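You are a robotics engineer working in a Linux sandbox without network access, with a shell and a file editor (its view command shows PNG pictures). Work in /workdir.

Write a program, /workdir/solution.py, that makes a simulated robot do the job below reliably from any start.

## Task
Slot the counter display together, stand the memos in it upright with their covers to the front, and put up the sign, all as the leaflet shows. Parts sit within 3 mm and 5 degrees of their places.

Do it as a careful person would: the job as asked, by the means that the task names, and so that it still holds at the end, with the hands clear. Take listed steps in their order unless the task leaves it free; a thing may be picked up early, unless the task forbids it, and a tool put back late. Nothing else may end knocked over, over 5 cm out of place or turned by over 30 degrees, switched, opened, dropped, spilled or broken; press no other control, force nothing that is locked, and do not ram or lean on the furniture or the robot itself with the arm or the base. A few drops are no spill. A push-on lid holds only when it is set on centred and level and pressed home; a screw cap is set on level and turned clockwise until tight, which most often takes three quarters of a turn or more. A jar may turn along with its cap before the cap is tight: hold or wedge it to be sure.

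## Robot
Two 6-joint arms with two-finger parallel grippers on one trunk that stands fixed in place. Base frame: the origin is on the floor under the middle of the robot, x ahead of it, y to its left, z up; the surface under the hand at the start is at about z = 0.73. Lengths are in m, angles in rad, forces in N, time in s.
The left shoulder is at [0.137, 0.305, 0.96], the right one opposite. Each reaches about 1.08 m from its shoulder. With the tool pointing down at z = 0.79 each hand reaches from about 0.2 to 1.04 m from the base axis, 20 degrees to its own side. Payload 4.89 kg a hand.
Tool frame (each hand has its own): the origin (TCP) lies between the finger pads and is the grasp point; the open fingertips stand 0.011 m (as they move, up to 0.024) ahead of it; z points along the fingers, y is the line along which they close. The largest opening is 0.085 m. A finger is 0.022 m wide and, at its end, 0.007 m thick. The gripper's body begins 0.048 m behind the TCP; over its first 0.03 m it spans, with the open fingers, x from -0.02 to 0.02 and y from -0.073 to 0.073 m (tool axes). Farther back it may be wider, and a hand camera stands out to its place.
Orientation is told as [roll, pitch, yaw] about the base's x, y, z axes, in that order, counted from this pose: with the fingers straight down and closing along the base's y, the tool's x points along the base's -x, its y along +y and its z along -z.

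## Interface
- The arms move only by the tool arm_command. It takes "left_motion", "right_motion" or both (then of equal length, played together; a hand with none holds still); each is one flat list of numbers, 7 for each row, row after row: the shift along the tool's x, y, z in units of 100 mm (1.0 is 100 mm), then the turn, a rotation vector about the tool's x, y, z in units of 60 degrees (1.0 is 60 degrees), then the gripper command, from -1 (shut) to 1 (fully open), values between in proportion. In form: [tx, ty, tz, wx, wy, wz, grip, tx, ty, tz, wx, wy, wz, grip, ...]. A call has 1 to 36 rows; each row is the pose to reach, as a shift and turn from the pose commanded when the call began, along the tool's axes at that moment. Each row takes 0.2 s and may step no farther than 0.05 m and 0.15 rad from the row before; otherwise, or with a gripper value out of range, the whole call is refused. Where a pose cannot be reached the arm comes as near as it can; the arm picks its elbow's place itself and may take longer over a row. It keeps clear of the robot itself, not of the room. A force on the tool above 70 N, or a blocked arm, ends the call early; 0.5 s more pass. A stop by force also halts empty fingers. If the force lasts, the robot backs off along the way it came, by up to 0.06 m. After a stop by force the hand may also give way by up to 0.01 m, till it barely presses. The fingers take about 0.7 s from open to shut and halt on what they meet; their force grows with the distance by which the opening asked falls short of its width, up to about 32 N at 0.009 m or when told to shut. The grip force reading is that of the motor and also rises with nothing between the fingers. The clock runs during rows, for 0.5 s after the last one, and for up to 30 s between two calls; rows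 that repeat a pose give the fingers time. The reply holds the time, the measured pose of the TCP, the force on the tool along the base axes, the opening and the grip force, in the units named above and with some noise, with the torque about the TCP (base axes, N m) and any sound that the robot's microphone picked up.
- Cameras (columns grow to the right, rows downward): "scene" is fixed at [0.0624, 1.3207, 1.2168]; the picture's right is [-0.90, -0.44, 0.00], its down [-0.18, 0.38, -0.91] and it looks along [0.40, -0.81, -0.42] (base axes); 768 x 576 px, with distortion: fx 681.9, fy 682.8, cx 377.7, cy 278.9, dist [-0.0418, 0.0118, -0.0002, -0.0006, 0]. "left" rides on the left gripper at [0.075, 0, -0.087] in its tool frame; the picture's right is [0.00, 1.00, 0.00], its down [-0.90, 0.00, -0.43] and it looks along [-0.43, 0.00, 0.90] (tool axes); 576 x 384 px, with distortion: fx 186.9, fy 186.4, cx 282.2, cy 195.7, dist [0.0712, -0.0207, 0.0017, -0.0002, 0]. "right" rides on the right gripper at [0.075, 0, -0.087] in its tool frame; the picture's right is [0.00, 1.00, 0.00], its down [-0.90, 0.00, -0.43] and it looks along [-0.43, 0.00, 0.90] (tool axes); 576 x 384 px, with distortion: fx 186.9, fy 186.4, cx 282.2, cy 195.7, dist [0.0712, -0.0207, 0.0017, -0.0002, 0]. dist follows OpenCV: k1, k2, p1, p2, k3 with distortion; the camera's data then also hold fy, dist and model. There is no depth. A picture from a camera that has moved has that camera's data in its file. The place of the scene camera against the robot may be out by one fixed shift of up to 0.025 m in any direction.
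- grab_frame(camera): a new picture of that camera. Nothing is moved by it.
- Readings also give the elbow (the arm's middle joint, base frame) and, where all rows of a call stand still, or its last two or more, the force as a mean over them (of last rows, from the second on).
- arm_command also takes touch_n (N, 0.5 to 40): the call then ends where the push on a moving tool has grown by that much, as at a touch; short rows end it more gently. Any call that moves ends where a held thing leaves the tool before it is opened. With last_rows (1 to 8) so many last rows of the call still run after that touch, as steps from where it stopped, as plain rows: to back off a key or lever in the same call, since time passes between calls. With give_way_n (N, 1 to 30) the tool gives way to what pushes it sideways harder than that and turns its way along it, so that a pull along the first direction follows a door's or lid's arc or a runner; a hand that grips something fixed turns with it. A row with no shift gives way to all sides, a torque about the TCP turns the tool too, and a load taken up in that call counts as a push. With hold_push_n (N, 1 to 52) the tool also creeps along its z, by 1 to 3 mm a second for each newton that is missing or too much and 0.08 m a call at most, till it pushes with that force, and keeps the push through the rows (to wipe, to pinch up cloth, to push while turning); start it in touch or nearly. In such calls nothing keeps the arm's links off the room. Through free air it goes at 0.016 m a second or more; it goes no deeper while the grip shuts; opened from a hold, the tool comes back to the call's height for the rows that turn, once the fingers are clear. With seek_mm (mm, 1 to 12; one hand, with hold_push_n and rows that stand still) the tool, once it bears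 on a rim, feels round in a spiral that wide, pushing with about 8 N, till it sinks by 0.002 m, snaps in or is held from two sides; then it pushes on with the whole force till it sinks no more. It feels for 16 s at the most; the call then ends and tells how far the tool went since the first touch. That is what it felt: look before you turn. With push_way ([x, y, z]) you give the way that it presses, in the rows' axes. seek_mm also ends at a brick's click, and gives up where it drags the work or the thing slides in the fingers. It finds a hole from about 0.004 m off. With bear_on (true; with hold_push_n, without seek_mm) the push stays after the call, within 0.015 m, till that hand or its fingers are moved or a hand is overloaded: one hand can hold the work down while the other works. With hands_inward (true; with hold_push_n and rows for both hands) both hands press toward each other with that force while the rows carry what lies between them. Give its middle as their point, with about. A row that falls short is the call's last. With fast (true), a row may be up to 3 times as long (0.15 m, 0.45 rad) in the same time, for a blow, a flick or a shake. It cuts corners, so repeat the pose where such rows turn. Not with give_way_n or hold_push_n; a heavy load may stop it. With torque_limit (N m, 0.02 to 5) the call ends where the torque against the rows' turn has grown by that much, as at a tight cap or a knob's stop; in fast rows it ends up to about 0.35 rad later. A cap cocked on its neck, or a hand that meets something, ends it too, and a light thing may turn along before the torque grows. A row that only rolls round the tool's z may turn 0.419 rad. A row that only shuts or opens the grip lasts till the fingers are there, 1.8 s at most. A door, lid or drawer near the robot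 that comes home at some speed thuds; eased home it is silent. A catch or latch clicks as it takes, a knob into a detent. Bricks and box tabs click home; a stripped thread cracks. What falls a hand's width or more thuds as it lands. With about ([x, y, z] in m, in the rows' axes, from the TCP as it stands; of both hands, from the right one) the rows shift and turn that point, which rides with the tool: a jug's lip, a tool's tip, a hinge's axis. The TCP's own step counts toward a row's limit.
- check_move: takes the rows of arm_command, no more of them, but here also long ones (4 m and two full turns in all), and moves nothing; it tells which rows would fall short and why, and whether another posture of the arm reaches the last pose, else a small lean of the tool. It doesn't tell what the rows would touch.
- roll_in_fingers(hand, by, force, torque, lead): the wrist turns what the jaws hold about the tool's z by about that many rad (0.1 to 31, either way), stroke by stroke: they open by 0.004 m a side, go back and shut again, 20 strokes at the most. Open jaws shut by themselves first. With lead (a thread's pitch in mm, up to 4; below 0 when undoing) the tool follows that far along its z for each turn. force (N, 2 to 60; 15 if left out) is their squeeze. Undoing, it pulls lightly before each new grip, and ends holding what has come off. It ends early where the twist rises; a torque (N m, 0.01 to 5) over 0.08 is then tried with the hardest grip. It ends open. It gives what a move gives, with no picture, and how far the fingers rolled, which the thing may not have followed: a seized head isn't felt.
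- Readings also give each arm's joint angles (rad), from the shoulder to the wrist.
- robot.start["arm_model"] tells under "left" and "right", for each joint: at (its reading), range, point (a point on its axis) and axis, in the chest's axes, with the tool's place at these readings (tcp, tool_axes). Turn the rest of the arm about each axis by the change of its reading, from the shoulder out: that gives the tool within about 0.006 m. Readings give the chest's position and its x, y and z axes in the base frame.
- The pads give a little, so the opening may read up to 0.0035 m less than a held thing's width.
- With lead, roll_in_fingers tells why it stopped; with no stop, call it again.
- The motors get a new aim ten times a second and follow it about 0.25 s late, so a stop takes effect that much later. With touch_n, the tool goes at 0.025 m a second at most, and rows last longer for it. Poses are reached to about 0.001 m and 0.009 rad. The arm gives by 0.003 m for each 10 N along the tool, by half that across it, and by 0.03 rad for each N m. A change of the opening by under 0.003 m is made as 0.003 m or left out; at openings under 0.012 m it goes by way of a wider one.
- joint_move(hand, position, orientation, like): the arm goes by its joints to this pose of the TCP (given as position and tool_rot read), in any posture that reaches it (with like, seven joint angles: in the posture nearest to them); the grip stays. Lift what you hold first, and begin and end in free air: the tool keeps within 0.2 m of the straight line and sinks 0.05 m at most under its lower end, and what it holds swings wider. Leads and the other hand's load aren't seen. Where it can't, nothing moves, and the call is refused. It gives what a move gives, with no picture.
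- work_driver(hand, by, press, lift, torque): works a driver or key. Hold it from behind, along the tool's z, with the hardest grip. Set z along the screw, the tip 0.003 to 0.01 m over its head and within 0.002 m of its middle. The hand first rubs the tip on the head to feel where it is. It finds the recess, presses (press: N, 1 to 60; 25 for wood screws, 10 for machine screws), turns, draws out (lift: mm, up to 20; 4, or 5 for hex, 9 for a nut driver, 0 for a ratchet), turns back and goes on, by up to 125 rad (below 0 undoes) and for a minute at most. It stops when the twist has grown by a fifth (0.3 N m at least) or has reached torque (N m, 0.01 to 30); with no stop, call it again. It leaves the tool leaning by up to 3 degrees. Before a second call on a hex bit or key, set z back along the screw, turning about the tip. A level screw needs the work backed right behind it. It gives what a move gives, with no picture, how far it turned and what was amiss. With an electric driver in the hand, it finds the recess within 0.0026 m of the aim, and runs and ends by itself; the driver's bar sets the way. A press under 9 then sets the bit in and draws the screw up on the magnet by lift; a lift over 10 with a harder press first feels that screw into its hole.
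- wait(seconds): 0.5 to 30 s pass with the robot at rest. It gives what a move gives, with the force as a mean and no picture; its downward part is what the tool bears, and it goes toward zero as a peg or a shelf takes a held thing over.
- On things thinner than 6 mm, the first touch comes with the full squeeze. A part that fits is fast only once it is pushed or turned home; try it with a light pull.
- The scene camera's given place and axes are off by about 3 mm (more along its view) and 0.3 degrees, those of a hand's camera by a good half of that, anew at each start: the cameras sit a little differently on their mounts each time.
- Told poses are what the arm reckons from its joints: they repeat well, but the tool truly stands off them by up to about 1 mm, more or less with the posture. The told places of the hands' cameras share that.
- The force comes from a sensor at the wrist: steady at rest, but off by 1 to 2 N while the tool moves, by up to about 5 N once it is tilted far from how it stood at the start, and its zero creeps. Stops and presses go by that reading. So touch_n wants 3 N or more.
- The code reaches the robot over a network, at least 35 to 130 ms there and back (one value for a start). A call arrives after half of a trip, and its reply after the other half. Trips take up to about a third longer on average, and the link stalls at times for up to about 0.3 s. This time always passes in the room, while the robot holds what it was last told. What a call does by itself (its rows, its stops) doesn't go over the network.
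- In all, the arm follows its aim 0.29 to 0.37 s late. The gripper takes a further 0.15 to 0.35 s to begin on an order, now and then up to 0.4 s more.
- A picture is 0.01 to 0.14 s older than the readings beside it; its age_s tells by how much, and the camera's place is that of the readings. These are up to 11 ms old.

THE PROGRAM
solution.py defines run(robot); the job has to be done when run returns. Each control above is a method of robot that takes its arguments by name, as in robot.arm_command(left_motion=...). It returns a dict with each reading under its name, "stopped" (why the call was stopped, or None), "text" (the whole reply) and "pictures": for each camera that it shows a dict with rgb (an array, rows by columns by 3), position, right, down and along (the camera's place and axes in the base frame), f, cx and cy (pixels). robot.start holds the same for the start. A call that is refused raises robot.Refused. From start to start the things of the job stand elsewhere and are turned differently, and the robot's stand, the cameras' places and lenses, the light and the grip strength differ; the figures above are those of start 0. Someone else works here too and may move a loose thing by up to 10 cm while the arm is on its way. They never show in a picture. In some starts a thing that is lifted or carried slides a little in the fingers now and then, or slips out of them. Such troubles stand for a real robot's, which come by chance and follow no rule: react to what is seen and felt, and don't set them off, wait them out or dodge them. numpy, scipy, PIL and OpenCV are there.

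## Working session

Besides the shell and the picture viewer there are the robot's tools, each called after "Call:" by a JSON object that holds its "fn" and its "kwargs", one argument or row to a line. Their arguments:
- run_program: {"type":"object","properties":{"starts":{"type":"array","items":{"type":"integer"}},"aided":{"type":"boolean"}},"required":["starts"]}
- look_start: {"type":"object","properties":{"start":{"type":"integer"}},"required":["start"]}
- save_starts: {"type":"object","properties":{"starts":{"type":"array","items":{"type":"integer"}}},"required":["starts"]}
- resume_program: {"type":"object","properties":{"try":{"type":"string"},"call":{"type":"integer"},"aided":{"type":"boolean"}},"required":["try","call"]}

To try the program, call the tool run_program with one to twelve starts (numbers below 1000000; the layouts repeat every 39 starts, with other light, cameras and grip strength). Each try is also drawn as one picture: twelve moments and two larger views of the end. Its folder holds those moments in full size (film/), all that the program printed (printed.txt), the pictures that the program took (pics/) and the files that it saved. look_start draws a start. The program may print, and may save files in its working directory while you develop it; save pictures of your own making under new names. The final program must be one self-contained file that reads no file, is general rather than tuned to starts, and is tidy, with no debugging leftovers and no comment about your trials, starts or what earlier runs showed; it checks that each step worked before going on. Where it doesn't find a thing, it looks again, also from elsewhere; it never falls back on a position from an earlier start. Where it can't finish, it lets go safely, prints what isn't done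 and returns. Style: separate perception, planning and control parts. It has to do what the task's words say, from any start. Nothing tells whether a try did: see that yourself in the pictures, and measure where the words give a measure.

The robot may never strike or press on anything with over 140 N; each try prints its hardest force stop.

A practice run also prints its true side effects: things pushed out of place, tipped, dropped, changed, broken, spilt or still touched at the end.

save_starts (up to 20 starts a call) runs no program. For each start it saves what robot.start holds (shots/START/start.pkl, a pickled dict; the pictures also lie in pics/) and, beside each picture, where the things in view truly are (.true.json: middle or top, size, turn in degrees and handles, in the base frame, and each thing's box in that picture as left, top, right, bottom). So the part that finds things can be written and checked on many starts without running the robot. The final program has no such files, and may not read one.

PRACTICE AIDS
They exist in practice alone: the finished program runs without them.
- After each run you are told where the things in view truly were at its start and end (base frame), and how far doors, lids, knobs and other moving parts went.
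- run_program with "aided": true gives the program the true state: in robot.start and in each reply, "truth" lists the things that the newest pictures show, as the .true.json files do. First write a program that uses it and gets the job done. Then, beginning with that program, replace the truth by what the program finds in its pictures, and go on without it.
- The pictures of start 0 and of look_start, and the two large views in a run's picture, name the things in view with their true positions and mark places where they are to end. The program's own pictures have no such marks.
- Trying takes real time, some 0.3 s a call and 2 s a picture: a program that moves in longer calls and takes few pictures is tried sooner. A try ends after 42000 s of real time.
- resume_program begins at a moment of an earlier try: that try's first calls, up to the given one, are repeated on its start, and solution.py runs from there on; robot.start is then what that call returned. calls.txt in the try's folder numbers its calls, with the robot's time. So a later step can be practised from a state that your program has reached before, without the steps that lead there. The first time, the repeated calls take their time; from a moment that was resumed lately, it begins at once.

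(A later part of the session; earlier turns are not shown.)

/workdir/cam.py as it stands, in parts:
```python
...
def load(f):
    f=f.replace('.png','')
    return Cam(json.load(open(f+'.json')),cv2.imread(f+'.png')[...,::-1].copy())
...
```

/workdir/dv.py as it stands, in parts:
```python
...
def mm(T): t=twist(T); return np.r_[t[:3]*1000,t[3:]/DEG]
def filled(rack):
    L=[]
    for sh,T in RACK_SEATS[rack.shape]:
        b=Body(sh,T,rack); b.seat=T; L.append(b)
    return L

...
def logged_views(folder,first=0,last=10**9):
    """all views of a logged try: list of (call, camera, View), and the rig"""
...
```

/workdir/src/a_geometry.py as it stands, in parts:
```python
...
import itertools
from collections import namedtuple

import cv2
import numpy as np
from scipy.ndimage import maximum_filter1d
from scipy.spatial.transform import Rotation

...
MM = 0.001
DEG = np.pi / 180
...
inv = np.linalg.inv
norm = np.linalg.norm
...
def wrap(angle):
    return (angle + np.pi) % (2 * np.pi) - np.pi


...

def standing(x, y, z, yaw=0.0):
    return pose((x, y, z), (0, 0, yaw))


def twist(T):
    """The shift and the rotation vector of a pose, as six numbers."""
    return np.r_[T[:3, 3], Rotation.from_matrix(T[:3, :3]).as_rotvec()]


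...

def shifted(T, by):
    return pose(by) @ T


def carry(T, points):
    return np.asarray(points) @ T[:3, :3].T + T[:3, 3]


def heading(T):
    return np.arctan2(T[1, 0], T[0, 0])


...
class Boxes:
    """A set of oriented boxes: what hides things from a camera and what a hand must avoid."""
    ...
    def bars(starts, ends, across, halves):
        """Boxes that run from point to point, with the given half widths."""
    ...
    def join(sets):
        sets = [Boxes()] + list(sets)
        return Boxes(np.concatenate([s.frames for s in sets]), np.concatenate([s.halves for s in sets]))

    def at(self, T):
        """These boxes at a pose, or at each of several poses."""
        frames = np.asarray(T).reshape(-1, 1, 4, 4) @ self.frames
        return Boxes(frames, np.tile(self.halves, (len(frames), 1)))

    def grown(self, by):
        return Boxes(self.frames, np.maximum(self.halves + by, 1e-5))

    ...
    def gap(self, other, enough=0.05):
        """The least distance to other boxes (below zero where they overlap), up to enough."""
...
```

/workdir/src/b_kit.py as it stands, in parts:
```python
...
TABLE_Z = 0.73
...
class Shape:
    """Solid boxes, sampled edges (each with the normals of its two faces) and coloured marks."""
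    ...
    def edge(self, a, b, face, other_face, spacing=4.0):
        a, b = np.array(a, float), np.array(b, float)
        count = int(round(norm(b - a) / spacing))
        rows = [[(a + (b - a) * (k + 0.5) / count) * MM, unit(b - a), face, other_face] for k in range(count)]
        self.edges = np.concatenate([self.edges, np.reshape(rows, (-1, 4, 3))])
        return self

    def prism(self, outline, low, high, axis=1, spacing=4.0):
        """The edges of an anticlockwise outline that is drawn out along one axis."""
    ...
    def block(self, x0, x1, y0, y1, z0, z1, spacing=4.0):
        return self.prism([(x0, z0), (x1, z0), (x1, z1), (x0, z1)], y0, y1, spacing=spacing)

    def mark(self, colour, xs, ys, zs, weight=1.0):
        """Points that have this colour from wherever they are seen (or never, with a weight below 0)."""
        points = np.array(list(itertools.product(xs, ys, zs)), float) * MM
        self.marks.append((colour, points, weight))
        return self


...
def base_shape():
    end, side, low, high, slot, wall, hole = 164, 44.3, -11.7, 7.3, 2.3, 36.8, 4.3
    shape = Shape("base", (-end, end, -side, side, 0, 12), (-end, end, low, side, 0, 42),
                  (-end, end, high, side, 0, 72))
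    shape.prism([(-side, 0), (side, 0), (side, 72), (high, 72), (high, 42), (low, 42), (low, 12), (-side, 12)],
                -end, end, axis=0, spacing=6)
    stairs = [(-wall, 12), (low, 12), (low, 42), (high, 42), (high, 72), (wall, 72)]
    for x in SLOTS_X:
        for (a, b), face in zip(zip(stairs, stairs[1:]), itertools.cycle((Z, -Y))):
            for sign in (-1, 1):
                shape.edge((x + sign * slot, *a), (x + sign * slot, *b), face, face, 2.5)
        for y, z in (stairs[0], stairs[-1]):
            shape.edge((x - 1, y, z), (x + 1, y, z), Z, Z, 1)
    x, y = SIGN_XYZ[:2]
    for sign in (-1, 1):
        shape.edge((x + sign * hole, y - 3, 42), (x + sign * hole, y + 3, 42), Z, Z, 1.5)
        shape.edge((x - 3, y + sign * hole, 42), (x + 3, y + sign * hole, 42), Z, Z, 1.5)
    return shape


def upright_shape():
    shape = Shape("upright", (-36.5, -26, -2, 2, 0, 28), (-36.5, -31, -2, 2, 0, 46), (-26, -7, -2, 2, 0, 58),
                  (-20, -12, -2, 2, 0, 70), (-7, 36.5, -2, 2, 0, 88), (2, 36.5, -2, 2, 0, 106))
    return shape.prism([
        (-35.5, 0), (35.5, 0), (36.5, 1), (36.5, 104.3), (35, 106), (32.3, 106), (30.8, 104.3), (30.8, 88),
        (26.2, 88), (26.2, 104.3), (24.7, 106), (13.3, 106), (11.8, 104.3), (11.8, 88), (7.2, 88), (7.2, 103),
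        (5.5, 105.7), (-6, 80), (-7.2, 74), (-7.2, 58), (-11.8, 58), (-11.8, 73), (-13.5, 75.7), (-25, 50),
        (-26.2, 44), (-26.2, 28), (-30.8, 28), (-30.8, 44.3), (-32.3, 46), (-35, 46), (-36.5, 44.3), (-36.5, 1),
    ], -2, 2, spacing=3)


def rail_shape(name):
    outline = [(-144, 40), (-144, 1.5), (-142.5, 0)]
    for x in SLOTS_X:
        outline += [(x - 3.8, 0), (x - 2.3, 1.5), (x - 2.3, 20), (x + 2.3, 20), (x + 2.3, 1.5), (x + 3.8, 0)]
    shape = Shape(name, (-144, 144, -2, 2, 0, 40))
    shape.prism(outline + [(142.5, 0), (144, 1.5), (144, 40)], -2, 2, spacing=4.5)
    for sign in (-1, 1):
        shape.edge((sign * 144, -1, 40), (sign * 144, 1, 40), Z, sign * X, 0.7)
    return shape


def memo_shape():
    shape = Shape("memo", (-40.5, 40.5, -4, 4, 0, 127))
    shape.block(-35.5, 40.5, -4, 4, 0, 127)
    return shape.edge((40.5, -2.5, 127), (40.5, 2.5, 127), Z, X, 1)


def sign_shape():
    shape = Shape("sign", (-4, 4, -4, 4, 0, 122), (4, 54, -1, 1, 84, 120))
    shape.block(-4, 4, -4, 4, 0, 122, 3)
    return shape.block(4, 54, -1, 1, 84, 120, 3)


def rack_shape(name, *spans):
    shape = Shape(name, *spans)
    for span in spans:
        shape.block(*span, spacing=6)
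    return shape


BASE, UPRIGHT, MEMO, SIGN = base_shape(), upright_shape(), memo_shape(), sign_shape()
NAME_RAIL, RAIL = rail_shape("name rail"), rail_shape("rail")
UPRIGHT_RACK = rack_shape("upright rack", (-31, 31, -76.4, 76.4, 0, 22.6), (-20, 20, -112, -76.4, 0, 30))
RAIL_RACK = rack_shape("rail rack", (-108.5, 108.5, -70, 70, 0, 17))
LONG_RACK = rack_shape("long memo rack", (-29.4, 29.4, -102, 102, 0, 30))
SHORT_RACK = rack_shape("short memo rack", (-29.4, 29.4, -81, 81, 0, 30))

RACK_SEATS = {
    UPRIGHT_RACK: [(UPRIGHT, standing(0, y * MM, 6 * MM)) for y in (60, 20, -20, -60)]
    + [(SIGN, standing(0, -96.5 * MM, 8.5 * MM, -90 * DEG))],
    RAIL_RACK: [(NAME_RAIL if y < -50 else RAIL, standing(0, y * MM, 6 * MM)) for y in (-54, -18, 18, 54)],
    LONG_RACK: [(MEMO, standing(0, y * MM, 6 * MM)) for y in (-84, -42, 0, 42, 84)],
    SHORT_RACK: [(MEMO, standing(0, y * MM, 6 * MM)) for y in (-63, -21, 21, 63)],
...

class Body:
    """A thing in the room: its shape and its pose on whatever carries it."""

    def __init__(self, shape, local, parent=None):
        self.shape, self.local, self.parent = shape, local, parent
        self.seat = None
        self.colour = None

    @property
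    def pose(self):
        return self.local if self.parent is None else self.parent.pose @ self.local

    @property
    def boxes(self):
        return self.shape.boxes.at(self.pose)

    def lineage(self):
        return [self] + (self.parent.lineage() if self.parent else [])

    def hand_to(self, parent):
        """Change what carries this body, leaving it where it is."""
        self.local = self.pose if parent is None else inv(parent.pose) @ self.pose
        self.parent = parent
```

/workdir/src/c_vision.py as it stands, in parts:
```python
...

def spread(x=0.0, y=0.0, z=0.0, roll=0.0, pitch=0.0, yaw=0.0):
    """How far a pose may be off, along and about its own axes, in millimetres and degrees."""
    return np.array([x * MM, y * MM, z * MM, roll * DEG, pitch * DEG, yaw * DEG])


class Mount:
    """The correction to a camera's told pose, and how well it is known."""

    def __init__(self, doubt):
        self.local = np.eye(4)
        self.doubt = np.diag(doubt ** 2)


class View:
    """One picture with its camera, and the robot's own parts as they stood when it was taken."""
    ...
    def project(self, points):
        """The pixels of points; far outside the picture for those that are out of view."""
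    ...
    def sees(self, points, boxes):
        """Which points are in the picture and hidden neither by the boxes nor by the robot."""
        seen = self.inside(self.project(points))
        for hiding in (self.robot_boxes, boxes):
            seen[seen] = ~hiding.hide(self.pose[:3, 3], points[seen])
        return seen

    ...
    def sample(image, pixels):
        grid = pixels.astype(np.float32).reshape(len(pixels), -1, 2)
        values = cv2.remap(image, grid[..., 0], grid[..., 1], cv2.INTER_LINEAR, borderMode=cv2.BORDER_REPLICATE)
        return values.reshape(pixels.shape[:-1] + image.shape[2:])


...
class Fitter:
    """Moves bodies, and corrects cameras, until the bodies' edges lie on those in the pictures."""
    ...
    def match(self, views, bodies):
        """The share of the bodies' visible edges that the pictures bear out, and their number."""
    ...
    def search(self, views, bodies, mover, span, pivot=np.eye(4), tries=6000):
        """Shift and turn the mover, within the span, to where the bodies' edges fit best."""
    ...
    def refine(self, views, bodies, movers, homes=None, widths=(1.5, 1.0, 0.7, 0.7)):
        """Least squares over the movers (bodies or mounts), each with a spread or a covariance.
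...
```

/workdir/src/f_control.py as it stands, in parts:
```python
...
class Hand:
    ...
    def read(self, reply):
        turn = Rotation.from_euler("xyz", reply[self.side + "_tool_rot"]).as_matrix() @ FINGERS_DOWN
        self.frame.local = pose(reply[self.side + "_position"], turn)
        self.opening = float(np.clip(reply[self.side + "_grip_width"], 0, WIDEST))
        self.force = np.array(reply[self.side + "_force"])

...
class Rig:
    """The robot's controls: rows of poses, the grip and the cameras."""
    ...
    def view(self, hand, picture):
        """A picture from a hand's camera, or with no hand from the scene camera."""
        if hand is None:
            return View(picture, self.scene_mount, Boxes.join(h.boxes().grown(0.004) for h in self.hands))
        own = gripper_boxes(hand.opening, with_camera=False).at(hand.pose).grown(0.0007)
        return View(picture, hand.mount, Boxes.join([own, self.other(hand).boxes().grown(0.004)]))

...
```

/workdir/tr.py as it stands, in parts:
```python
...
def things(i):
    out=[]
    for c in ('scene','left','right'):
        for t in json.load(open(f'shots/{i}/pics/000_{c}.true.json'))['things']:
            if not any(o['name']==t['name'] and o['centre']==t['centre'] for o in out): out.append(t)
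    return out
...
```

View /workdir/v/a.jpg

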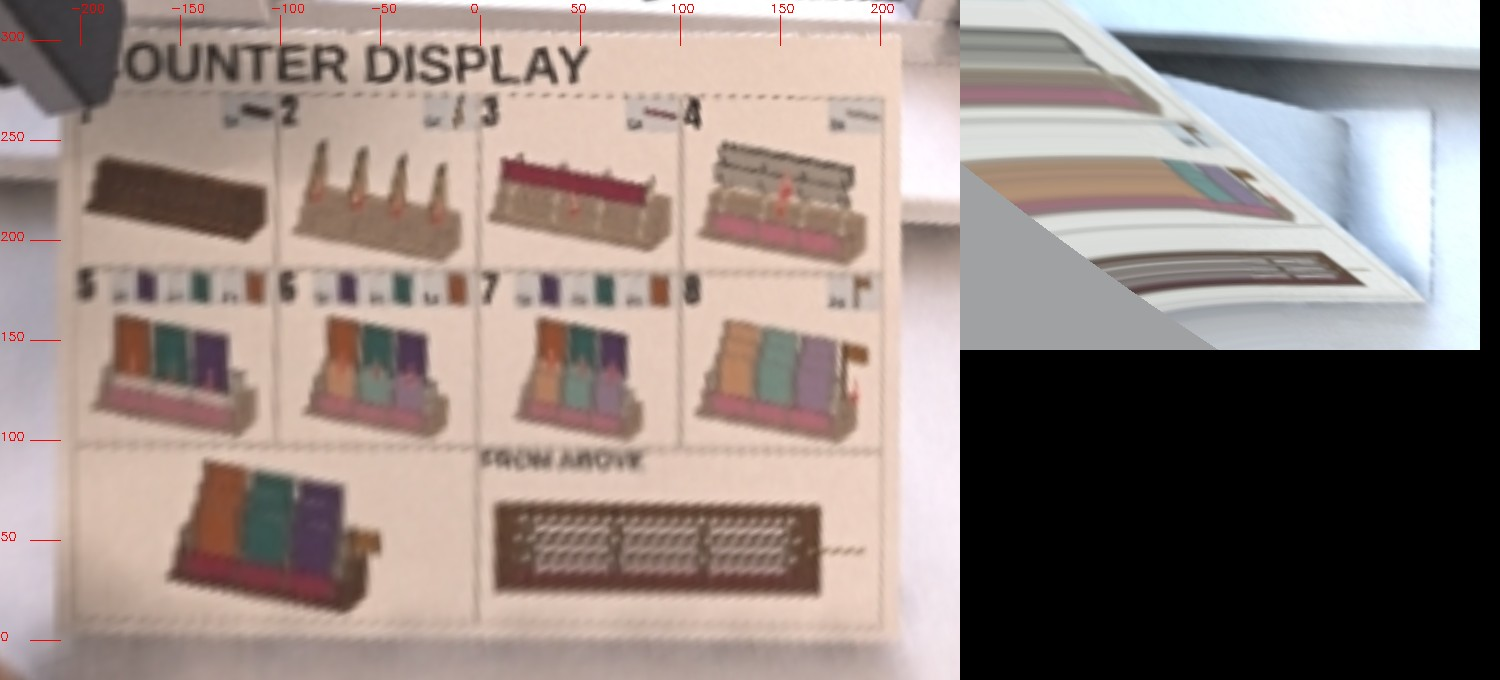

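```bash
cd /workdir && cat >> dv.py <<'E'
def truth_world(i):
    """approximate poses (x,y,yaw) of base and racks from the truth of shots/i (short rack: 3 of its memos only)"""
    from tr import things
    T=things(i%39); W={}
    def of(n): return [t for t in T if t['name']==n]
    def st(c,yaw): return standing(c[0],c[1],.73,yaw*DEG)
    b=of('display base')[0]; W[BASE]=st(b['centre'],b['yaw'])
    u=of('slotted upright'); W[UPRIGHT_RACK]=st(np.mean([t['centre'] for t in u],0),u[0]['yaw']+90)
    n=of('name rail')[0]; W[RAIL_RACK]=st(np.mean([t['centre'] for t in [n]+of('slotted rail')],0),n['yaw'])
    m=of('pocket memo'); g=[[m[0]]]
    for it in range(3):
        for t in m:
            for o in g[0]:
                d=carry(inv(st(o['centre'],o['yaw'])),t['centre'])
                if t not in g[0] and abs(d[0])<.004 and abs(o['yaw']-t['yaw'])<2: g[0].append(t)
    g.append([t for t in m if t not in g[0]]); g.sort(key=len)
    for sh,L in zip((SHORT_RACK,LONG_RACK),g):
        F=st(L[0]['centre'],L[0]['yaw']); y=carry(inv(F),[t['centre'] for t in L])[:,1]
        W[sh]=F@pose((0,(y.min()+y.max())/2 if sh is LONG_RACK else y.min()+.063,0))
    return W
E
cat > t2.py <<'E'
from dv import *
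D={}
for i in range(39):
    s=pickle.load(open(f'shots/{i}/start.pkl','rb')); R=type('R',(),{'start':s}); rig=Rig(R); W=truth_world(i)
    B={sh:Body(sh,T) for sh,T in W.items()}; P={sh:filled(B[sh]) for sh in RACK_SEATS}; allb=Boxes.join(b.boxes.grown(-.001) for b in list(B.values())+sum(P.values(),[]))
    for h in rig.hands:
        v=rig.view(h,s['pictures'][h.side]); L=np.log(v.rgb.astype(np.float32)+8)
        lum=L.mean(2); ok=(lum>np.percentile(lum,60))&(v.rgb.max(2)<250); w=np.median((L-lum[...,None])[ok],0); top=np.percentile(lum,85); L=L-w-top
        I=np.dstack([L.mean(2),L[...,0]-L[...,1],(L[...,0]+L[...,1])/2-L[...,2]])
        def add(n,b,pts):
            p=carry(b.pose,np.array(pts)*MM); p=p[v.sees(p,allb)]
            if len(p): D.setdefault(n,[]).append(np.median(View.sample(I,v.project(p)),0))
        add('base',B[BASE],[(x,y,z) for x in (-88,0,88) for y,z in((-28,12),(26,72))]); add('baseback',B[BASE],[(x,45,40) for x in (-88,0,88)])
        add('table',B[BASE],[(x,y,0) for x in (-88,0,88) for y in(-70,70)])
        for sg in (-1,1):
            add('upright',P[UPRIGHT_RACK][0 if sg>0 else 3],[(x,2*sg,z) for x in (5,20) for z in (50,70)])
            add(f'name{sg}',P[RAIL_RACK][0],[(x,2*sg,30) for x in (-100,-70,70,100)])
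            add('rail',P[RAIL_RACK][2],[(x,2*sg,30) for x in (-100,-70,70,100)])
            for sh in (LONG_RACK,SHORT_RACK):
                for k,b in enumerate(P[sh]): add(f'{sh.name[:2]}{k}',b,[(x,4*sg,z) for x in (-20,0,20) for z in (118,100,85)])
        add('top',P[LONG_RACK][2],[(x,0,127) for x in (-20,0,20)])
        add('railrack',B[RAIL_RACK],[(x,y,17) for x in (-80,0,80) for y in (-36,0,36)])
for n in sorted(D): print(n.ljust(9),len(D[n]),*[np.percentile(np.array(D[n])[:,k],(3,50,97)) for k in range(3)])
E
python3 t2.py
```

```text
base      74 [-1.2  -0.83 -0.13] [0.1  0.24 0.32] [0.08 0.31 0.46]
baseback  28 [-1.03 -0.85 -0.43] [0.13 0.22 0.3 ] [0.17 0.32 0.52]
lo0       70 [-1.02 -0.77  0.15] [-0.86 -0.66 -0.02] [-0.51 -0.36 -0.04]
lo1       70 [-1.1  -0.86  0.09] [-0.05  0.13  0.3 ] [-0.55 -0.38 -0.04]
lo2       77 [-1.16 -0.78  0.11] [-0.07  0.21  0.32] [-0.49 -0.33 -0.01]
lo3       78 [-1.16 -0.81  0.09] [-0.03  0.45  0.55] [-0.05  0.45  0.88]
lo4       73 [-1.22 -0.85  0.1 ] [-0.04  0.3   0.48] [-0.5  -0.12  0.05]
name-1    44 [-0.97 -0.75 -0.21] [0.55 1.22 1.36] [-0.05  0.03  0.09]
name1     11 [-1.24 -0.92 -0.38] [0.47 0.68 0.77] [0.05 0.13 0.23]
rail      44 [-0.68 -0.34  0.06] [-0.03  0.02  0.07] [-0.05  0.02  0.1 ]
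railrack  23 [-0.6  -0.28 -0.02] [0.   0.11 0.69] [-0.   0.1  0.2]
sh0       47 [-1.03 -0.69  0.18] [-0.73 -0.53  0.04] [-0.46 -0.33  0.06]
sh1       54 [-1.06 -0.73  0.06] [-0.05  0.3   0.57] [-0.04  0.48  0.97]
sh2       57 [-1.03 -0.69  0.12] [-0.07  0.45  0.73] [-0.05  0.55  0.93]
sh3       58 [-1.15 -0.83  0.13] [-0.88 -0.23  0.01] [-0.48 -0.07  0.04]
table     76 [-0.6  -0.14  0.2 ] [-0.05  0.02  0.08] [-0.06  0.03  0.11]
top       62 [-0.41  0.13  0.35] [-0.11 -0.04  0.11] [-0.27 -0.07  0.  ]
upright   66 [-0.64 -0.35  0.11] [-0.03  0.14  0.2 ] [0.04 0.28 0.4 ]
```

```bash
cd /workdir && python3 - <<'E'
s=open('src/b_kit.py').read()
s=s.replace('''    def mark(self, colour, xs, ys, zs, weight=1.0):
        """Points that have this colour from wherever they are seen (or never, with a weight below 0)."""
        points = np.array(list(itertools.product(xs, ys, zs)), float) * MM
        self.marks.append((colour, points, weight))
        return self
''','''    def mark(self, look, xs, ys, z, weight=1.0):
        """Points with this look from wherever they are seen (or seldom, with a weight below 0).

        A look is a colour, or "edge": one along x, or with a weight below 0 one along y.
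        """
        self.marks.append((look, np.array(list(itertools.product(xs, ys, [z])), float) * MM, weight))
        return self
''')
s=s.replace('''        shape.edge((x - 3, y + sign * hole, 42), (x + 3, y + sign * hole, 42), Z, Z, 1.5)
    return shape
''','''        shape.edge((x - 3, y + sign * hole, 42), (x + 3, y + sign * hole, 42), Z, Z, 1.5)
    along = range(-156, 157, 24)
    shape.mark("walnut", along, (14, 37), 72).mark("walnut", along, (-37, 0, 37), 12)
    shape.mark("walnut", along, (52,), 72, -0.4).mark("walnut", along, (-52,), 12, -0.4)
    shape.mark("walnut", (-172, 172), (14, 37), 72, -0.3).mark("walnut", (-172, 172), (-37, -14), 12, -0.3)
    return shape.mark("edge", along, (side,), 72, 0.6).mark("edge", along, (-side,), 12, 0.4)
''')
s=s.replace('''    return shape.prism([
        (-35.5, 0)''','''    shape.mark("birch", (-20, 0, 15, 30), (0,), 40).mark("birch", (5, 20, 32), (0,), 84)
    shape.mark("birch", (-46, 46), (0,), 40, -0.5).mark("edge", (8, 20, 32), (0,), 106, 0.6)
    return shape.prism([
        (-35.5, 0)''')
s=s.replace('''        shape.edge((sign * 144, -1, 40), (sign * 144, 1, 40), Z, sign * X, 0.7)
    return shape
''','''        shape.edge((sign * 144, -1, 40), (sign * 144, 1, 40), Z, sign * X, 0.7)
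    along = range(-135, 136, 30)
    shape.mark("edge", along, (0,), 40).mark(colour, along, (0,), 24, 3.0 if colour == "crimson" else 0.3)
    return shape.mark("crimson", (-155, 155), (0,), 24, -0.5)
''').replace('def rail_shape(name):','def rail_shape(name, colour):').replace('rail_shape("name rail"), rail_shape("rail")','rail_shape("name rail", "crimson"), rail_shape("rail", "plain")')
s=s.replace('''    shape.block(-35.5, 40.5, -4, 4, 0, 127)
''','''    shape.block(-35.5, 40.5, -4, 4, 0, 127)
    shape.mark("cover", (-25, 0, 30), (0,), 84).mark("cover", (-50, 50), (0,), 106, -0.4)
    shape.mark("edge", (-30, -10, 10, 33), (0,), 127).mark("plain", (-25, 0, 30), (0,), 127, 0.4)
''')
s=s.replace('''    return shape.block(4, 54, -1, 1, 84, 120, 3)
''','''    return shape.block(4, 54, -1, 1, 84, 120, 3).mark("yellow", (15, 30, 45), (0,), 104)


def leaflet_shape():
    """An A3 sheet that leans back by 30 degrees on its stand."""
    slope, face = np.array([0, 0.5, 0.866]), np.array([0, -0.866, 0.5])
    shape = Shape("leaflet", (-210, 210, 10, 190, 0, 6))
    sheet = Boxes.bars(np.zeros((1, 3)), 300 * MM * slope[None], X, np.array([212, 3]) * MM)
    shape.boxes = Boxes.join([shape.boxes, sheet])
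    corners = [-210 * X, 210 * X, 210 * X + 297 * slope, -210 * X + 297 * slope]
    for a, b in zip(corners, corners[1:] + corners[:1]):
        shape.edge(a, b, face, face, 8)
    panels = (-165, -135, -65, -35, 35, 65, 135, 165)
    for xs, up, weight in ((panels, 218, 1), (panels, 135, 1), ((-130, -100, -75, 20, 90, 160), 48, 1),
                           ((-200, -185, -25, -5, 200), 48, -0.7), ((-203, -100, 0, 97, 203), 135, -0.7)):
        shape.mark("dark", xs, (up * slope[1],), up * slope[2], weight)
    return shape.mark("edge", range(-200, 201, 40), (297 * slope[1],), 297 * slope[2])
''')
s=s.replace('''        shape.block(*span, spacing=6)
    return shape
''','''        x0, x1, y0, y1, _, top = span
        shape.block(*span, spacing=6).mark("wood", (x0 + 8, 0, x1 - 8), (y0 + 8, y1 - 8), top, 0.5)
    return shape
''')
s=s.replace('BASE, UPRIGHT, MEMO, SIGN = base_shape(), upright_shape(), memo_shape(), sign_shape()','BASE, UPRIGHT, MEMO, SIGN, LEAFLET = base_shape(), upright_shape(), memo_shape(), sign_shape(), leaflet_shape()')
open('src/b_kit.py','w').write(s)

s=open('src/c_vision.py').read()
s=s.replace('''    @property
    def pose(self):
        return self.told @ self.mount.local
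''','''    @property
    def pose(self):
        return self.told @ self.mount.local

    @cached_property
    def hues(self):
        """Lightness, red over green and yellow over blue, as logarithms, with the bright parts as white."""
        logs = np.log(self.rgb.astype(np.float32) + 8)
        light = logs.mean(2)
        white = (light >= np.percentile(light, 60)) & (self.rgb.max(2) < 250)
        cast = np.median((logs - light[..., None])[white], 0) if white.any() else 0
        mix = np.array([[1 / 3, 1 / 3, 1 / 3], [1, -1, 0], [0.5, 0.5, -1]], np.float32)
        return cv2.transform(logs - np.float32(cast + np.percentile(light, 85)), mix)
''')
open('src/c_vision.py','w').write(s)
s=open('src/a_geometry.py').read()
s=s.replace('from collections import namedtuple\n','from collections import namedtuple\nfrom functools import cached_property, lru_cache\n').replace('from scipy.ndimage import maximum_filter1d\n','')
open('src/a_geometry.py','w').write(s)
E
cat > src/d_survey.py <<'E'
def ramp(value, low, high):
    return np.clip((value - low) / (high - low), 0, 1)


def colour_shares(hues):
    """How much each pixel looks like each of the kit's colours, from 0 to 1."""
    light, red, yellow = np.moveaxis(hues, -1, 0)
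    wood = ramp(yellow, 0.1, 0.2) * ramp(red, 0.02, 0.1) * ramp(red + yellow, 1.0, 0.8)
    teal, purple = ramp(red, -0.1, -0.3), ramp(yellow, -0.1, -0.22) * ramp(red, -0.1, 0.0)
    orange = ramp(red + yellow, 0.65, 0.85) * ramp(yellow, 0.2, 0.35) * ramp(red, 0.2, 0.3)
    return {"wood": wood, "walnut": wood * ramp(light, -0.2, -0.6), "birch": wood * ramp(light, -1.0, -0.6),
            "teal": teal, "purple": purple, "orange": orange, "cover": np.maximum.reduce([teal, purple, orange]),
            "crimson": ramp(red - yellow, 0.35, 0.6) * ramp(red, 0.4, 0.6), "yellow": ramp(yellow - red, 0.35, 0.6),
            "plain": ramp(np.hypot(red, yellow), 0.25, 0.12), "dark": ramp(light, -0.2, -0.6)}


class Survey:
    """What several views agree on at each spot of level planes over the table."""

    CELL = 0.004

    def __init__(self, views, low, high):
        self.views, self.layers = views, {}
        self.low = np.array(low[:2], float)
        self.size = 2 * np.ceil((np.array(high[:2]) - self.low) / self.CELL / 2).astype(int)

    def layer(self, height):
        level = round(height / self.CELL)
        if level not in self.layers:
            spots = self.low + (2 * np.stack(np.indices(self.size // 2), -1) + 0.5) * self.CELL
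            points = np.insert(spots, 2, TABLE_Z + level * self.CELL, axis=-1)
            sums, weights = {}, 0.1
            for view in self.views:
                looks, weight = self._looks(view, points)
                sums = {name: sums.get(name, 0) + weight * look for name, look in looks.items()}
                weights = weights + weight
            self.layers[level] = {name: (total / weights).astype(np.float32) for name, total in sums.items()}
        return self.layers[level]

    def _looks(self, view, points):
        def to_cells(image):
            return cv2.resize(image, tuple(self.size[::-1].tolist()), interpolation=cv2.INTER_AREA)

        sight = view.pose[:3, 3] - points
        seen = view.sees(points.reshape(-1, 3), Boxes()).reshape(points.shape[:2])
        sharp = np.minimum(1, view.focal[0] * 0.0025 * sight[..., 2] / (sight ** 2).sum(-1)).clip(0) ** 2
        weight = to_cells(cv2.erode(seen.astype(np.float32), np.ones((3, 3))) * sharp)
        fine = cv2.resize(view.project(points).astype(np.float32), None, fx=4, fy=4)
        hues = view.sample(view.hues, fine)
        dx, dy = (cv2.Sobel(hues, cv2.CV_32F, *order, scale=1 / 8) for order in ((0, 1), (1, 0)))
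        xx, yy, xy = (cv2.GaussianBlur((a * b).sum(-1), (0, 0), 1.0) for a, b in ((dx, dx), (dy, dy), (dx, dy)))
        energy = xx + yy + 0.04 ** 2
        looks = {"cos": to_cells((yy - xx) / energy), "sin": to_cells(-2 * xy / energy)}
        return {**colour_shares(to_cells(hues)), **looks}, weight

    def places(self, members, count, yaws=np.arange(0, 360, 4) * DEG):
        """The likeliest poses, each with its score, of a group of (shape, pose within the group)."""
        marks = [(look, carry(T, points), weight / len(points), heading(T))
                 for shape, T in members for look, points, weight in shape.marks]
        total = sum(max(weight, 0) * len(points) for _, points, weight, _ in marks)
        pad = int(max(norm(points[:, :2], axis=1).max() for _, points, _, _ in marks) / self.CELL) + 2
        found = []
        for yaw in yaws:
            score = np.zeros(self.size, np.float32)
            for look, points, weight, turn in marks:
                layer, twice = self.layer(points[0, 2]), 2 * (yaw + turn)
                image = layer[look] if look != "edge" else cv2.addWeighted(
                    layer["cos"], np.cos(twice), layer["sin"], np.sin(twice), 0)
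                image = cv2.copyMakeBorder(image * np.float32(weight / total), *[pad] * 4, cv2.BORDER_CONSTANT)
                for i, j in np.round(carry(standing(0, 0, 0, yaw), points)[:, :2] / self.CELL).astype(int) + pad:
                    score += image[i:i + self.size[0], j:j + self.size[1]]
            peaks = np.argwhere((score == cv2.dilate(score, np.ones((7, 7)))) & (score > 0.6 * score.max()))
            found += [(score[tuple(at)], *(self.low + at * self.CELL), yaw) for at in peaks]
        best = []
        for score, x, y, yaw in sorted(found, reverse=True):
            if all(np.hypot(x - b[1], y - b[2]) > 0.025 or abs(wrap(yaw - b[3])) > 15 * DEG for b in best):
                best.append((score, x, y, yaw))
            if len(best) == count:
                break
        return [(score, standing(x, y, TABLE_Z, yaw)) for score, x, y, yaw in best]


E
cat > t2.py <<'E'
from dv import *
import time
for i in map(int,sys.argv[1:]):
    V,rig=logged_views(f'runs/008_start{i}'); V=[v for k,c,v in V if k or c!='scene']; W=truth_world(i)
    t=time.time(); S=Survey(V,(0.1,-0.6),(1.3,1.15))
    for sh in (BASE,UPRIGHT_RACK,RAIL_RACK,LONG_RACK,SHORT_RACK,LEAFLET):
        P=S.places([(sh,np.eye(4))]+RACK_SEATS.get(sh,[]),4)
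        print(i,sh.name[:8].ljust(8),'%.0fs'%(time.time()-t),*['%.2f(%d,%d,%d)'%(s,*mm(inv(W.get(sh,np.eye(4)))@T)[[0,1,5]]) for s,T in P])
E
python3 t2.py 1 2 6 31
```

```text
1 base     2s 0.40(1,6,3) 0.39(-27,4,3) 0.35(-12,50,-177) 0.35(1,26,179)
1 upright  5s 0.64(0,0,-1) 0.55(25,-3,-177) 0.55(-1,-39,-1) 0.54(25,-39,179)
1 rail rac 6s 0.76(-7,-3,-1) 0.58(32,-5,-5) 0.57(-50,-4,-5) 0.53(-78,-1,-5)
1 long mem 7s 0.70(3,-1,180) 0.68(3,-1,0) 0.63(129,65,27) 0.62(112,104,27)
1 short me 8s 0.74(2,-1,1) 0.72(-152,-45,-26) 0.71(5,0,-178) 0.71(-147,-47,153)
1 leaflet  10s 0.62(856,-163,-140) 0.53(396,632,-44) 0.52(376,616,-44) 0.51(556,848,136)
2 base     2s 0.73(4,-1,-2) 0.60(49,-2,-2) 0.51(10,5,-178) 0.50(110,-3,-2)
2 upright  5s 0.51(-4,-2,0) 0.46(27,-3,179) 0.46(20,1,-165) 0.44(-2,37,3)
2 rail rac 6s 0.66(2,-8,0) 0.52(-53,-5,-4) 0.52(63,-9,0) 0.44(4,-4,180)
2 long mem 7s 0.70(8,0,180) 0.69(4,0,0) 0.61(9,-44,180) 0.61(5,-45,0)
2 short me 7s 0.73(-194,85,-33) 0.73(-191,83,147) 0.68(8,0,179) 0.68(3,-1,-1)
2 leaflet  9s 0.67(704,428,-96) 0.56(544,-431,87) 0.56(552,412,107) 0.56(516,520,107)
6 base     2s 0.45(-6,0,-1) 0.40(-8,51,179) 0.39(-13,-36,-1) 0.37(-15,19,-173)
6 upright  5s 0.66(-3,0,0) 0.58(-9,-39,-3) 0.56(-3,39,0) 0.56(7,-41,-175)
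6 rail rac 6s 0.73(-15,-1,1) 0.68(18,0,-2) 0.55(-42,-7,6) 0.48(-6,-111,178)
6 long mem 7s 0.76(6,0,179) 0.76(2,-1,3) 0.67(5,-41,179) 0.67(5,-41,3)
6 short me 7s 0.79(-203,135,-162) 0.79(-207,133,13) 0.75(2,-3,-178) 0.74(-217,177,13)
6 leaflet  10s 0.62(904,-143,-140) 0.55(404,668,-44) 0.55(380,692,-44) 0.53(592,848,132)
31 base     2s 0.78(0,0,0) 0.63(50,-1,0) 0.52(-38,0,-4) 0.51(2,14,180)
31 upright  5s 0.67(-5,-3,3) 0.60(8,-38,-177) 0.59(6,-2,-177) 0.56(-10,4,-12)
31 rail rac 6s 0.71(-2,1,0) 0.58(-34,1,3) 0.52(52,-3,-5) 0.51(80,-4,0)
31 long mem 7s 0.64(6,39,178) 0.63(2,39,0) 0.63(0,-4,0) 0.63(4,-4,178)
31 short me 7s 0.75(-158,-106,-167) 0.74(4,-1,-179) 0.73(-165,-111,13) 0.72(0,-1,-2)
31 leaflet  10s 0.71(620,520,-88) 0.52(480,420,87) 0.51(736,524,91) 0.50(472,280,100)
```

```bash
cd /workdir && python3 - <<'E'
s=open('src/d_survey.py').read()
s=s.replace('"walnut": wood * ramp(light, -0.2, -0.6)','"walnut": wood * ramp(light, 0.15, -0.45)')
open('src/d_survey.py','w').write(s)
s=open('src/b_kit.py').read()
a=s.index('class Body:')
s=s[:a]+'''class Body:
    """A thing in the room: its shape, its pose on whatever carries it, and its play about its seat there."""

    def __init__(self, shape, local, parent=None, play=None):
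        self.shape, self.local, self.parent = shape, local, parent
        self.seat, self.play = local, play
        self.colour = None

    @property
    def pose(self):
        return self.local if self.parent is None else self.parent.pose @ self.local

    @property
    def boxes(self):
        return self.shape.boxes.at(self.pose)

    def lineage(self):
        return [self] + (self.parent.lineage() if self.parent else [])

    def hand_to(self, parent, play, seat=None):
        """Change what carries this body, leaving it where it is."""
        self.local = self.pose if parent is None else inv(parent.pose) @ self.pose
        self.parent, self.play, self.seat = parent, play, self.local if seat is None else seat


'''
s=s.replace('''RACK_SEATS = {''','''RACK_PLAY = {UPRIGHT: spread(0.8, 0.4, 0.1, 1.2, 0.1, 0.3), SIGN: spread(0.7, 0.7, 0.3, 2.5, 2.5, 4),
             NAME_RAIL: spread(1, 0.4, 0.1, 2, 0.03, 0.2), RAIL: spread(1, 0.4, 0.1, 2, 0.03, 0.2),
             MEMO: spread(1, 0.6, 0.1, 1.2, 0.1, 0.5)}
RACK_SEATS = {''')
open('src/b_kit.py','w').write(s)
s=open('src/c_vision.py').read()
a=s.index('def spread'); b=s.index('class Mount')
sp=s[a:b]; s=s[:a]+s[b:]
open('src/c_vision.py','w').write(s)
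s=open('src/a_geometry.py').read()
s=s.replace('def shifted(',sp+'def shifted(').replace('def standing(','def standing(')
open('src/a_geometry.py','w').write(s)
E
cat > src/e_scene.py <<'E'
class Scene:
    """What is known of the things on the table, and the ways to bring that up to date from pictures."""

    ON_TABLE = spread(3, 3, 0, 0, 0, 1)
    MOUNT_DRIFT = np.diag(spread(0.3, 0.3, 0.3, 0.04, 0.04, 0.04) ** 2)
    AREA = (0.05, -0.7), (1.35, 1.2)
    STANDS = (RAIL_RACK, LONG_RACK, SHORT_RACK, UPRIGHT_RACK, BASE, LEAFLET)

    def __init__(self):
        self.bodies = []
        self.stands = {}
        self.fitter = Fitter(self.bodies)

    def group(self, root):
        return [b for b in self.bodies if root in b.lineage()]

    def obstacles(self, without=()):
        return Boxes.join(b.boxes for b in self.bodies if b not in without)

    def discover(self, views):
        """Look for the stands that are still missing: the racks, the base and the leaflet."""
        survey = Survey(views, *self.AREA)
        for shape in self.STANDS:
            if shape not in self.stands:
                root = Body(shape, np.eye(4))
                members = [root] + [Body(part, seat, root, RACK_PLAY[part]) for part, seat in RACK_SEATS.get(shape, [])]
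                if self.place(members, survey):
                    self.stands[shape] = root
                    self.bodies += members
        return len(self.stands) == len(self.STANDS)

    def place(self, members, survey):
        """Put a stand, with what it carries, where the survey's pictures show it best."""
        root, others = members[0], self.obstacles(members)
        layout = [(b.shape, inv(root.pose) @ b.pose) for b in members]
        scored = []
        before = root.local
        for colours, root.local in survey.places(layout, 14):
            if len(scored) < 6 and root.boxes.gap(others) > -0.012:
                views = nearest_views(survey.views, root, 4)
                self.fitter.search(views, members, root, spread(12, 12, 0, 0, 0, 4), tries=1500)
                self.fitter.refine(views, members, {root: self.ON_TABLE}, widths=(1.5, 1.0))
                scored.append((self.fitter.match(views, members).share + 0.5 * colours, colours, root.local))
        note('place', root.shape.name, *['%.2f/%.2f(%d,%d,%d)' % (s - c / 2, c, *(twist(T)[[0, 1, 5]] / [MM, MM, DEG])) for s, c, T in scored])
        score, _, best = max(scored, key=lambda entry: entry[0], default=(0, 0, before))
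        root.local = best if score > 0.6 else before
        return score > 0.6

    def fit(self, views, bodies, widths=(1.5, 1.0, 0.7, 0.7)):
        """Refine the bodies within their play, and the cameras' mounts with them."""
        mounts = list(dict.fromkeys(view.mount for view in views))
        movers = {b: self.ON_TABLE if b.play is None else b.play for b in bodies}
        movers.update({mount: mount.doubt + self.MOUNT_DRIFT for mount in mounts})
        homes = {b: b.seat for b in bodies if b.play is not None}
        doubts = self.fitter.refine(views, bodies, movers, homes, widths)
        for mount in mounts:
            mount.doubt = doubts[mount]
        return doubts


def nearest_views(views, body, count):
    """The views that show a body largest."""
    points = body.boxes.corners()

    def size(view):
        return view.sees(points, Boxes()).mean() * view.focal[0] / norm(view.pose[:3, 3] - points.mean(0))

    return sorted(views, key=size, reverse=True)[:count]


E
echo "
def note(*a): print(*a)" >> dv.py
cat > t2.py <<'E'
from dv import *
import time
N=[]
def note(*a): N.append(a)
import dv; dv.note=note
for i in map(int,sys.argv[1:]):
    V,rig=logged_views(f'runs/008_start{i}'); V=[v for k,c,v in V if k or c!='scene']; W=truth_world(i)
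    t=time.time(); S=Scene(); ok=S.discover(V); t1=time.time()-t
    H=[v for v in V if v.mount is not rig.scene_mount]; S.fit(H,S.bodies)
    print(i,ok,'%.0fs %.0fs'%(t1,time.time()-t),*['%s(%d,%d,%d)%.2f'%(sh.name[:4],*mm(inv(W.get(sh,np.eye(4)))@b.pose)[[0,1,5]],S.fitter.match(H,S.group(b)).share) for sh,b in S.stands.items()])
    if i==1:
        for n in N: print(*n)
E
python3 t2.py 1 2 6 8 & python3 t2.py 12 23 25 31; wait
```

```text
12 True 19s 21s rail(0,2,0)0.68 long(-2,0,0)0.81 shor(-2,-1,0)0.78 upri(0,3,0)0.62 base(-2,0,0)0.77 leaf(967,-245,-140)0.67
23 True 19s 21s rail(-3,-2,0)0.71 long(3,-1,0)0.75 shor(4,-2,0)0.73 upri(-2,-1,0)0.67 base(-2,2,0)0.77 leaf(772,358,-99)0.71
25 False 20s 27s rail(0,-1,0)0.66 long(1,0,179)0.78 shor(1,0,0)0.74 upri(0,1,0)0.59 base(1,0,0)0.73
31 False 19s 21s rail(-1,1,0)0.70 long(0,0,0)0.82 shor(-1,0,-179)0.81 upri(-1,1,0)0.67 base(0,0,0)0.81
1 False 19s 21s rail(0,1,0)0.67 long(0,2,0)0.77 shor(2,2,179)0.73 upri(1,2,0)0.60 base(0,-1,0)0.71
place rail rack 0.60/0.75(962,236,-50) 0.43/0.58(911,297,-50) 0.43/0.56(936,267,-51) 0.39/0.51(892,319,-50) 0.24/0.50(872,176,129) 0.32/0.46(986,212,-55)
place long memo rack 0.62/0.68(560,-194,44) 0.65/0.68(563,-191,-135) 0.43/0.63(518,-326,-110) 0.45/0.61(556,-346,69) 0.45/0.61(558,-341,-110) 0.43/0.61(516,-331,69)
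place short memo rack 0.57/0.72(538,-334,-110) 0.57/0.72(536,-338,69) 0.45/0.60(497,-324,69) 0.41/0.60(575,-353,69) 0.40/0.59(577,-348,-109) 0.44/0.58(498,-320,-110)
place upright rack 0.45/0.64(722,51,-63) 0.27/0.56(731,40,121) 0.26/0.55(691,18,114) 0.36/0.55(686,32,-62) 0.32/0.53(716,57,-52) 0.23/0.51(723,42,133)
place base 0.59/0.44(830,-40,53) 0.23/0.37(808,-25,-126) 0.19/0.36(796,-64,-124) 0.28/0.35(810,-66,55) 0.17/0.34(786,-75,-125) 0.17/0.33(782,-94,48)
place leaflet 0.00/0.63(858,-164,-140) 0.00/0.53(393,636,-44) 0.00/0.53(370,596,-44) 0.00/0.51(554,852,136) 0.00/0.51(422,704,-44) 0.00/0.50(526,876,136)
2 True 19s 21s rail(-1,1,0)0.65 long(0,0,0)0.78 shor(0,0,-179)0.75 upri(-1,0,0)0.62 base(0,-1,0)0.75 leaf(717,430,-94)0.27
6 True 19s 26s rail(-11,2,0)0.59 long(-1,1,-179)0.74 shor(-1,1,-179)0.68 upri(0,3,0)0.59 base(0,2,0)0.75 leaf(903,-141,-139)0.58
8 True 20s 22s rail(1,0,0)0.57 long(0,0,0)0.75 shor(1,1,179)0.75 upri(1,1,0)0.50 base(0,1,0)0.67 leaf(737,328,-94)0.00
```

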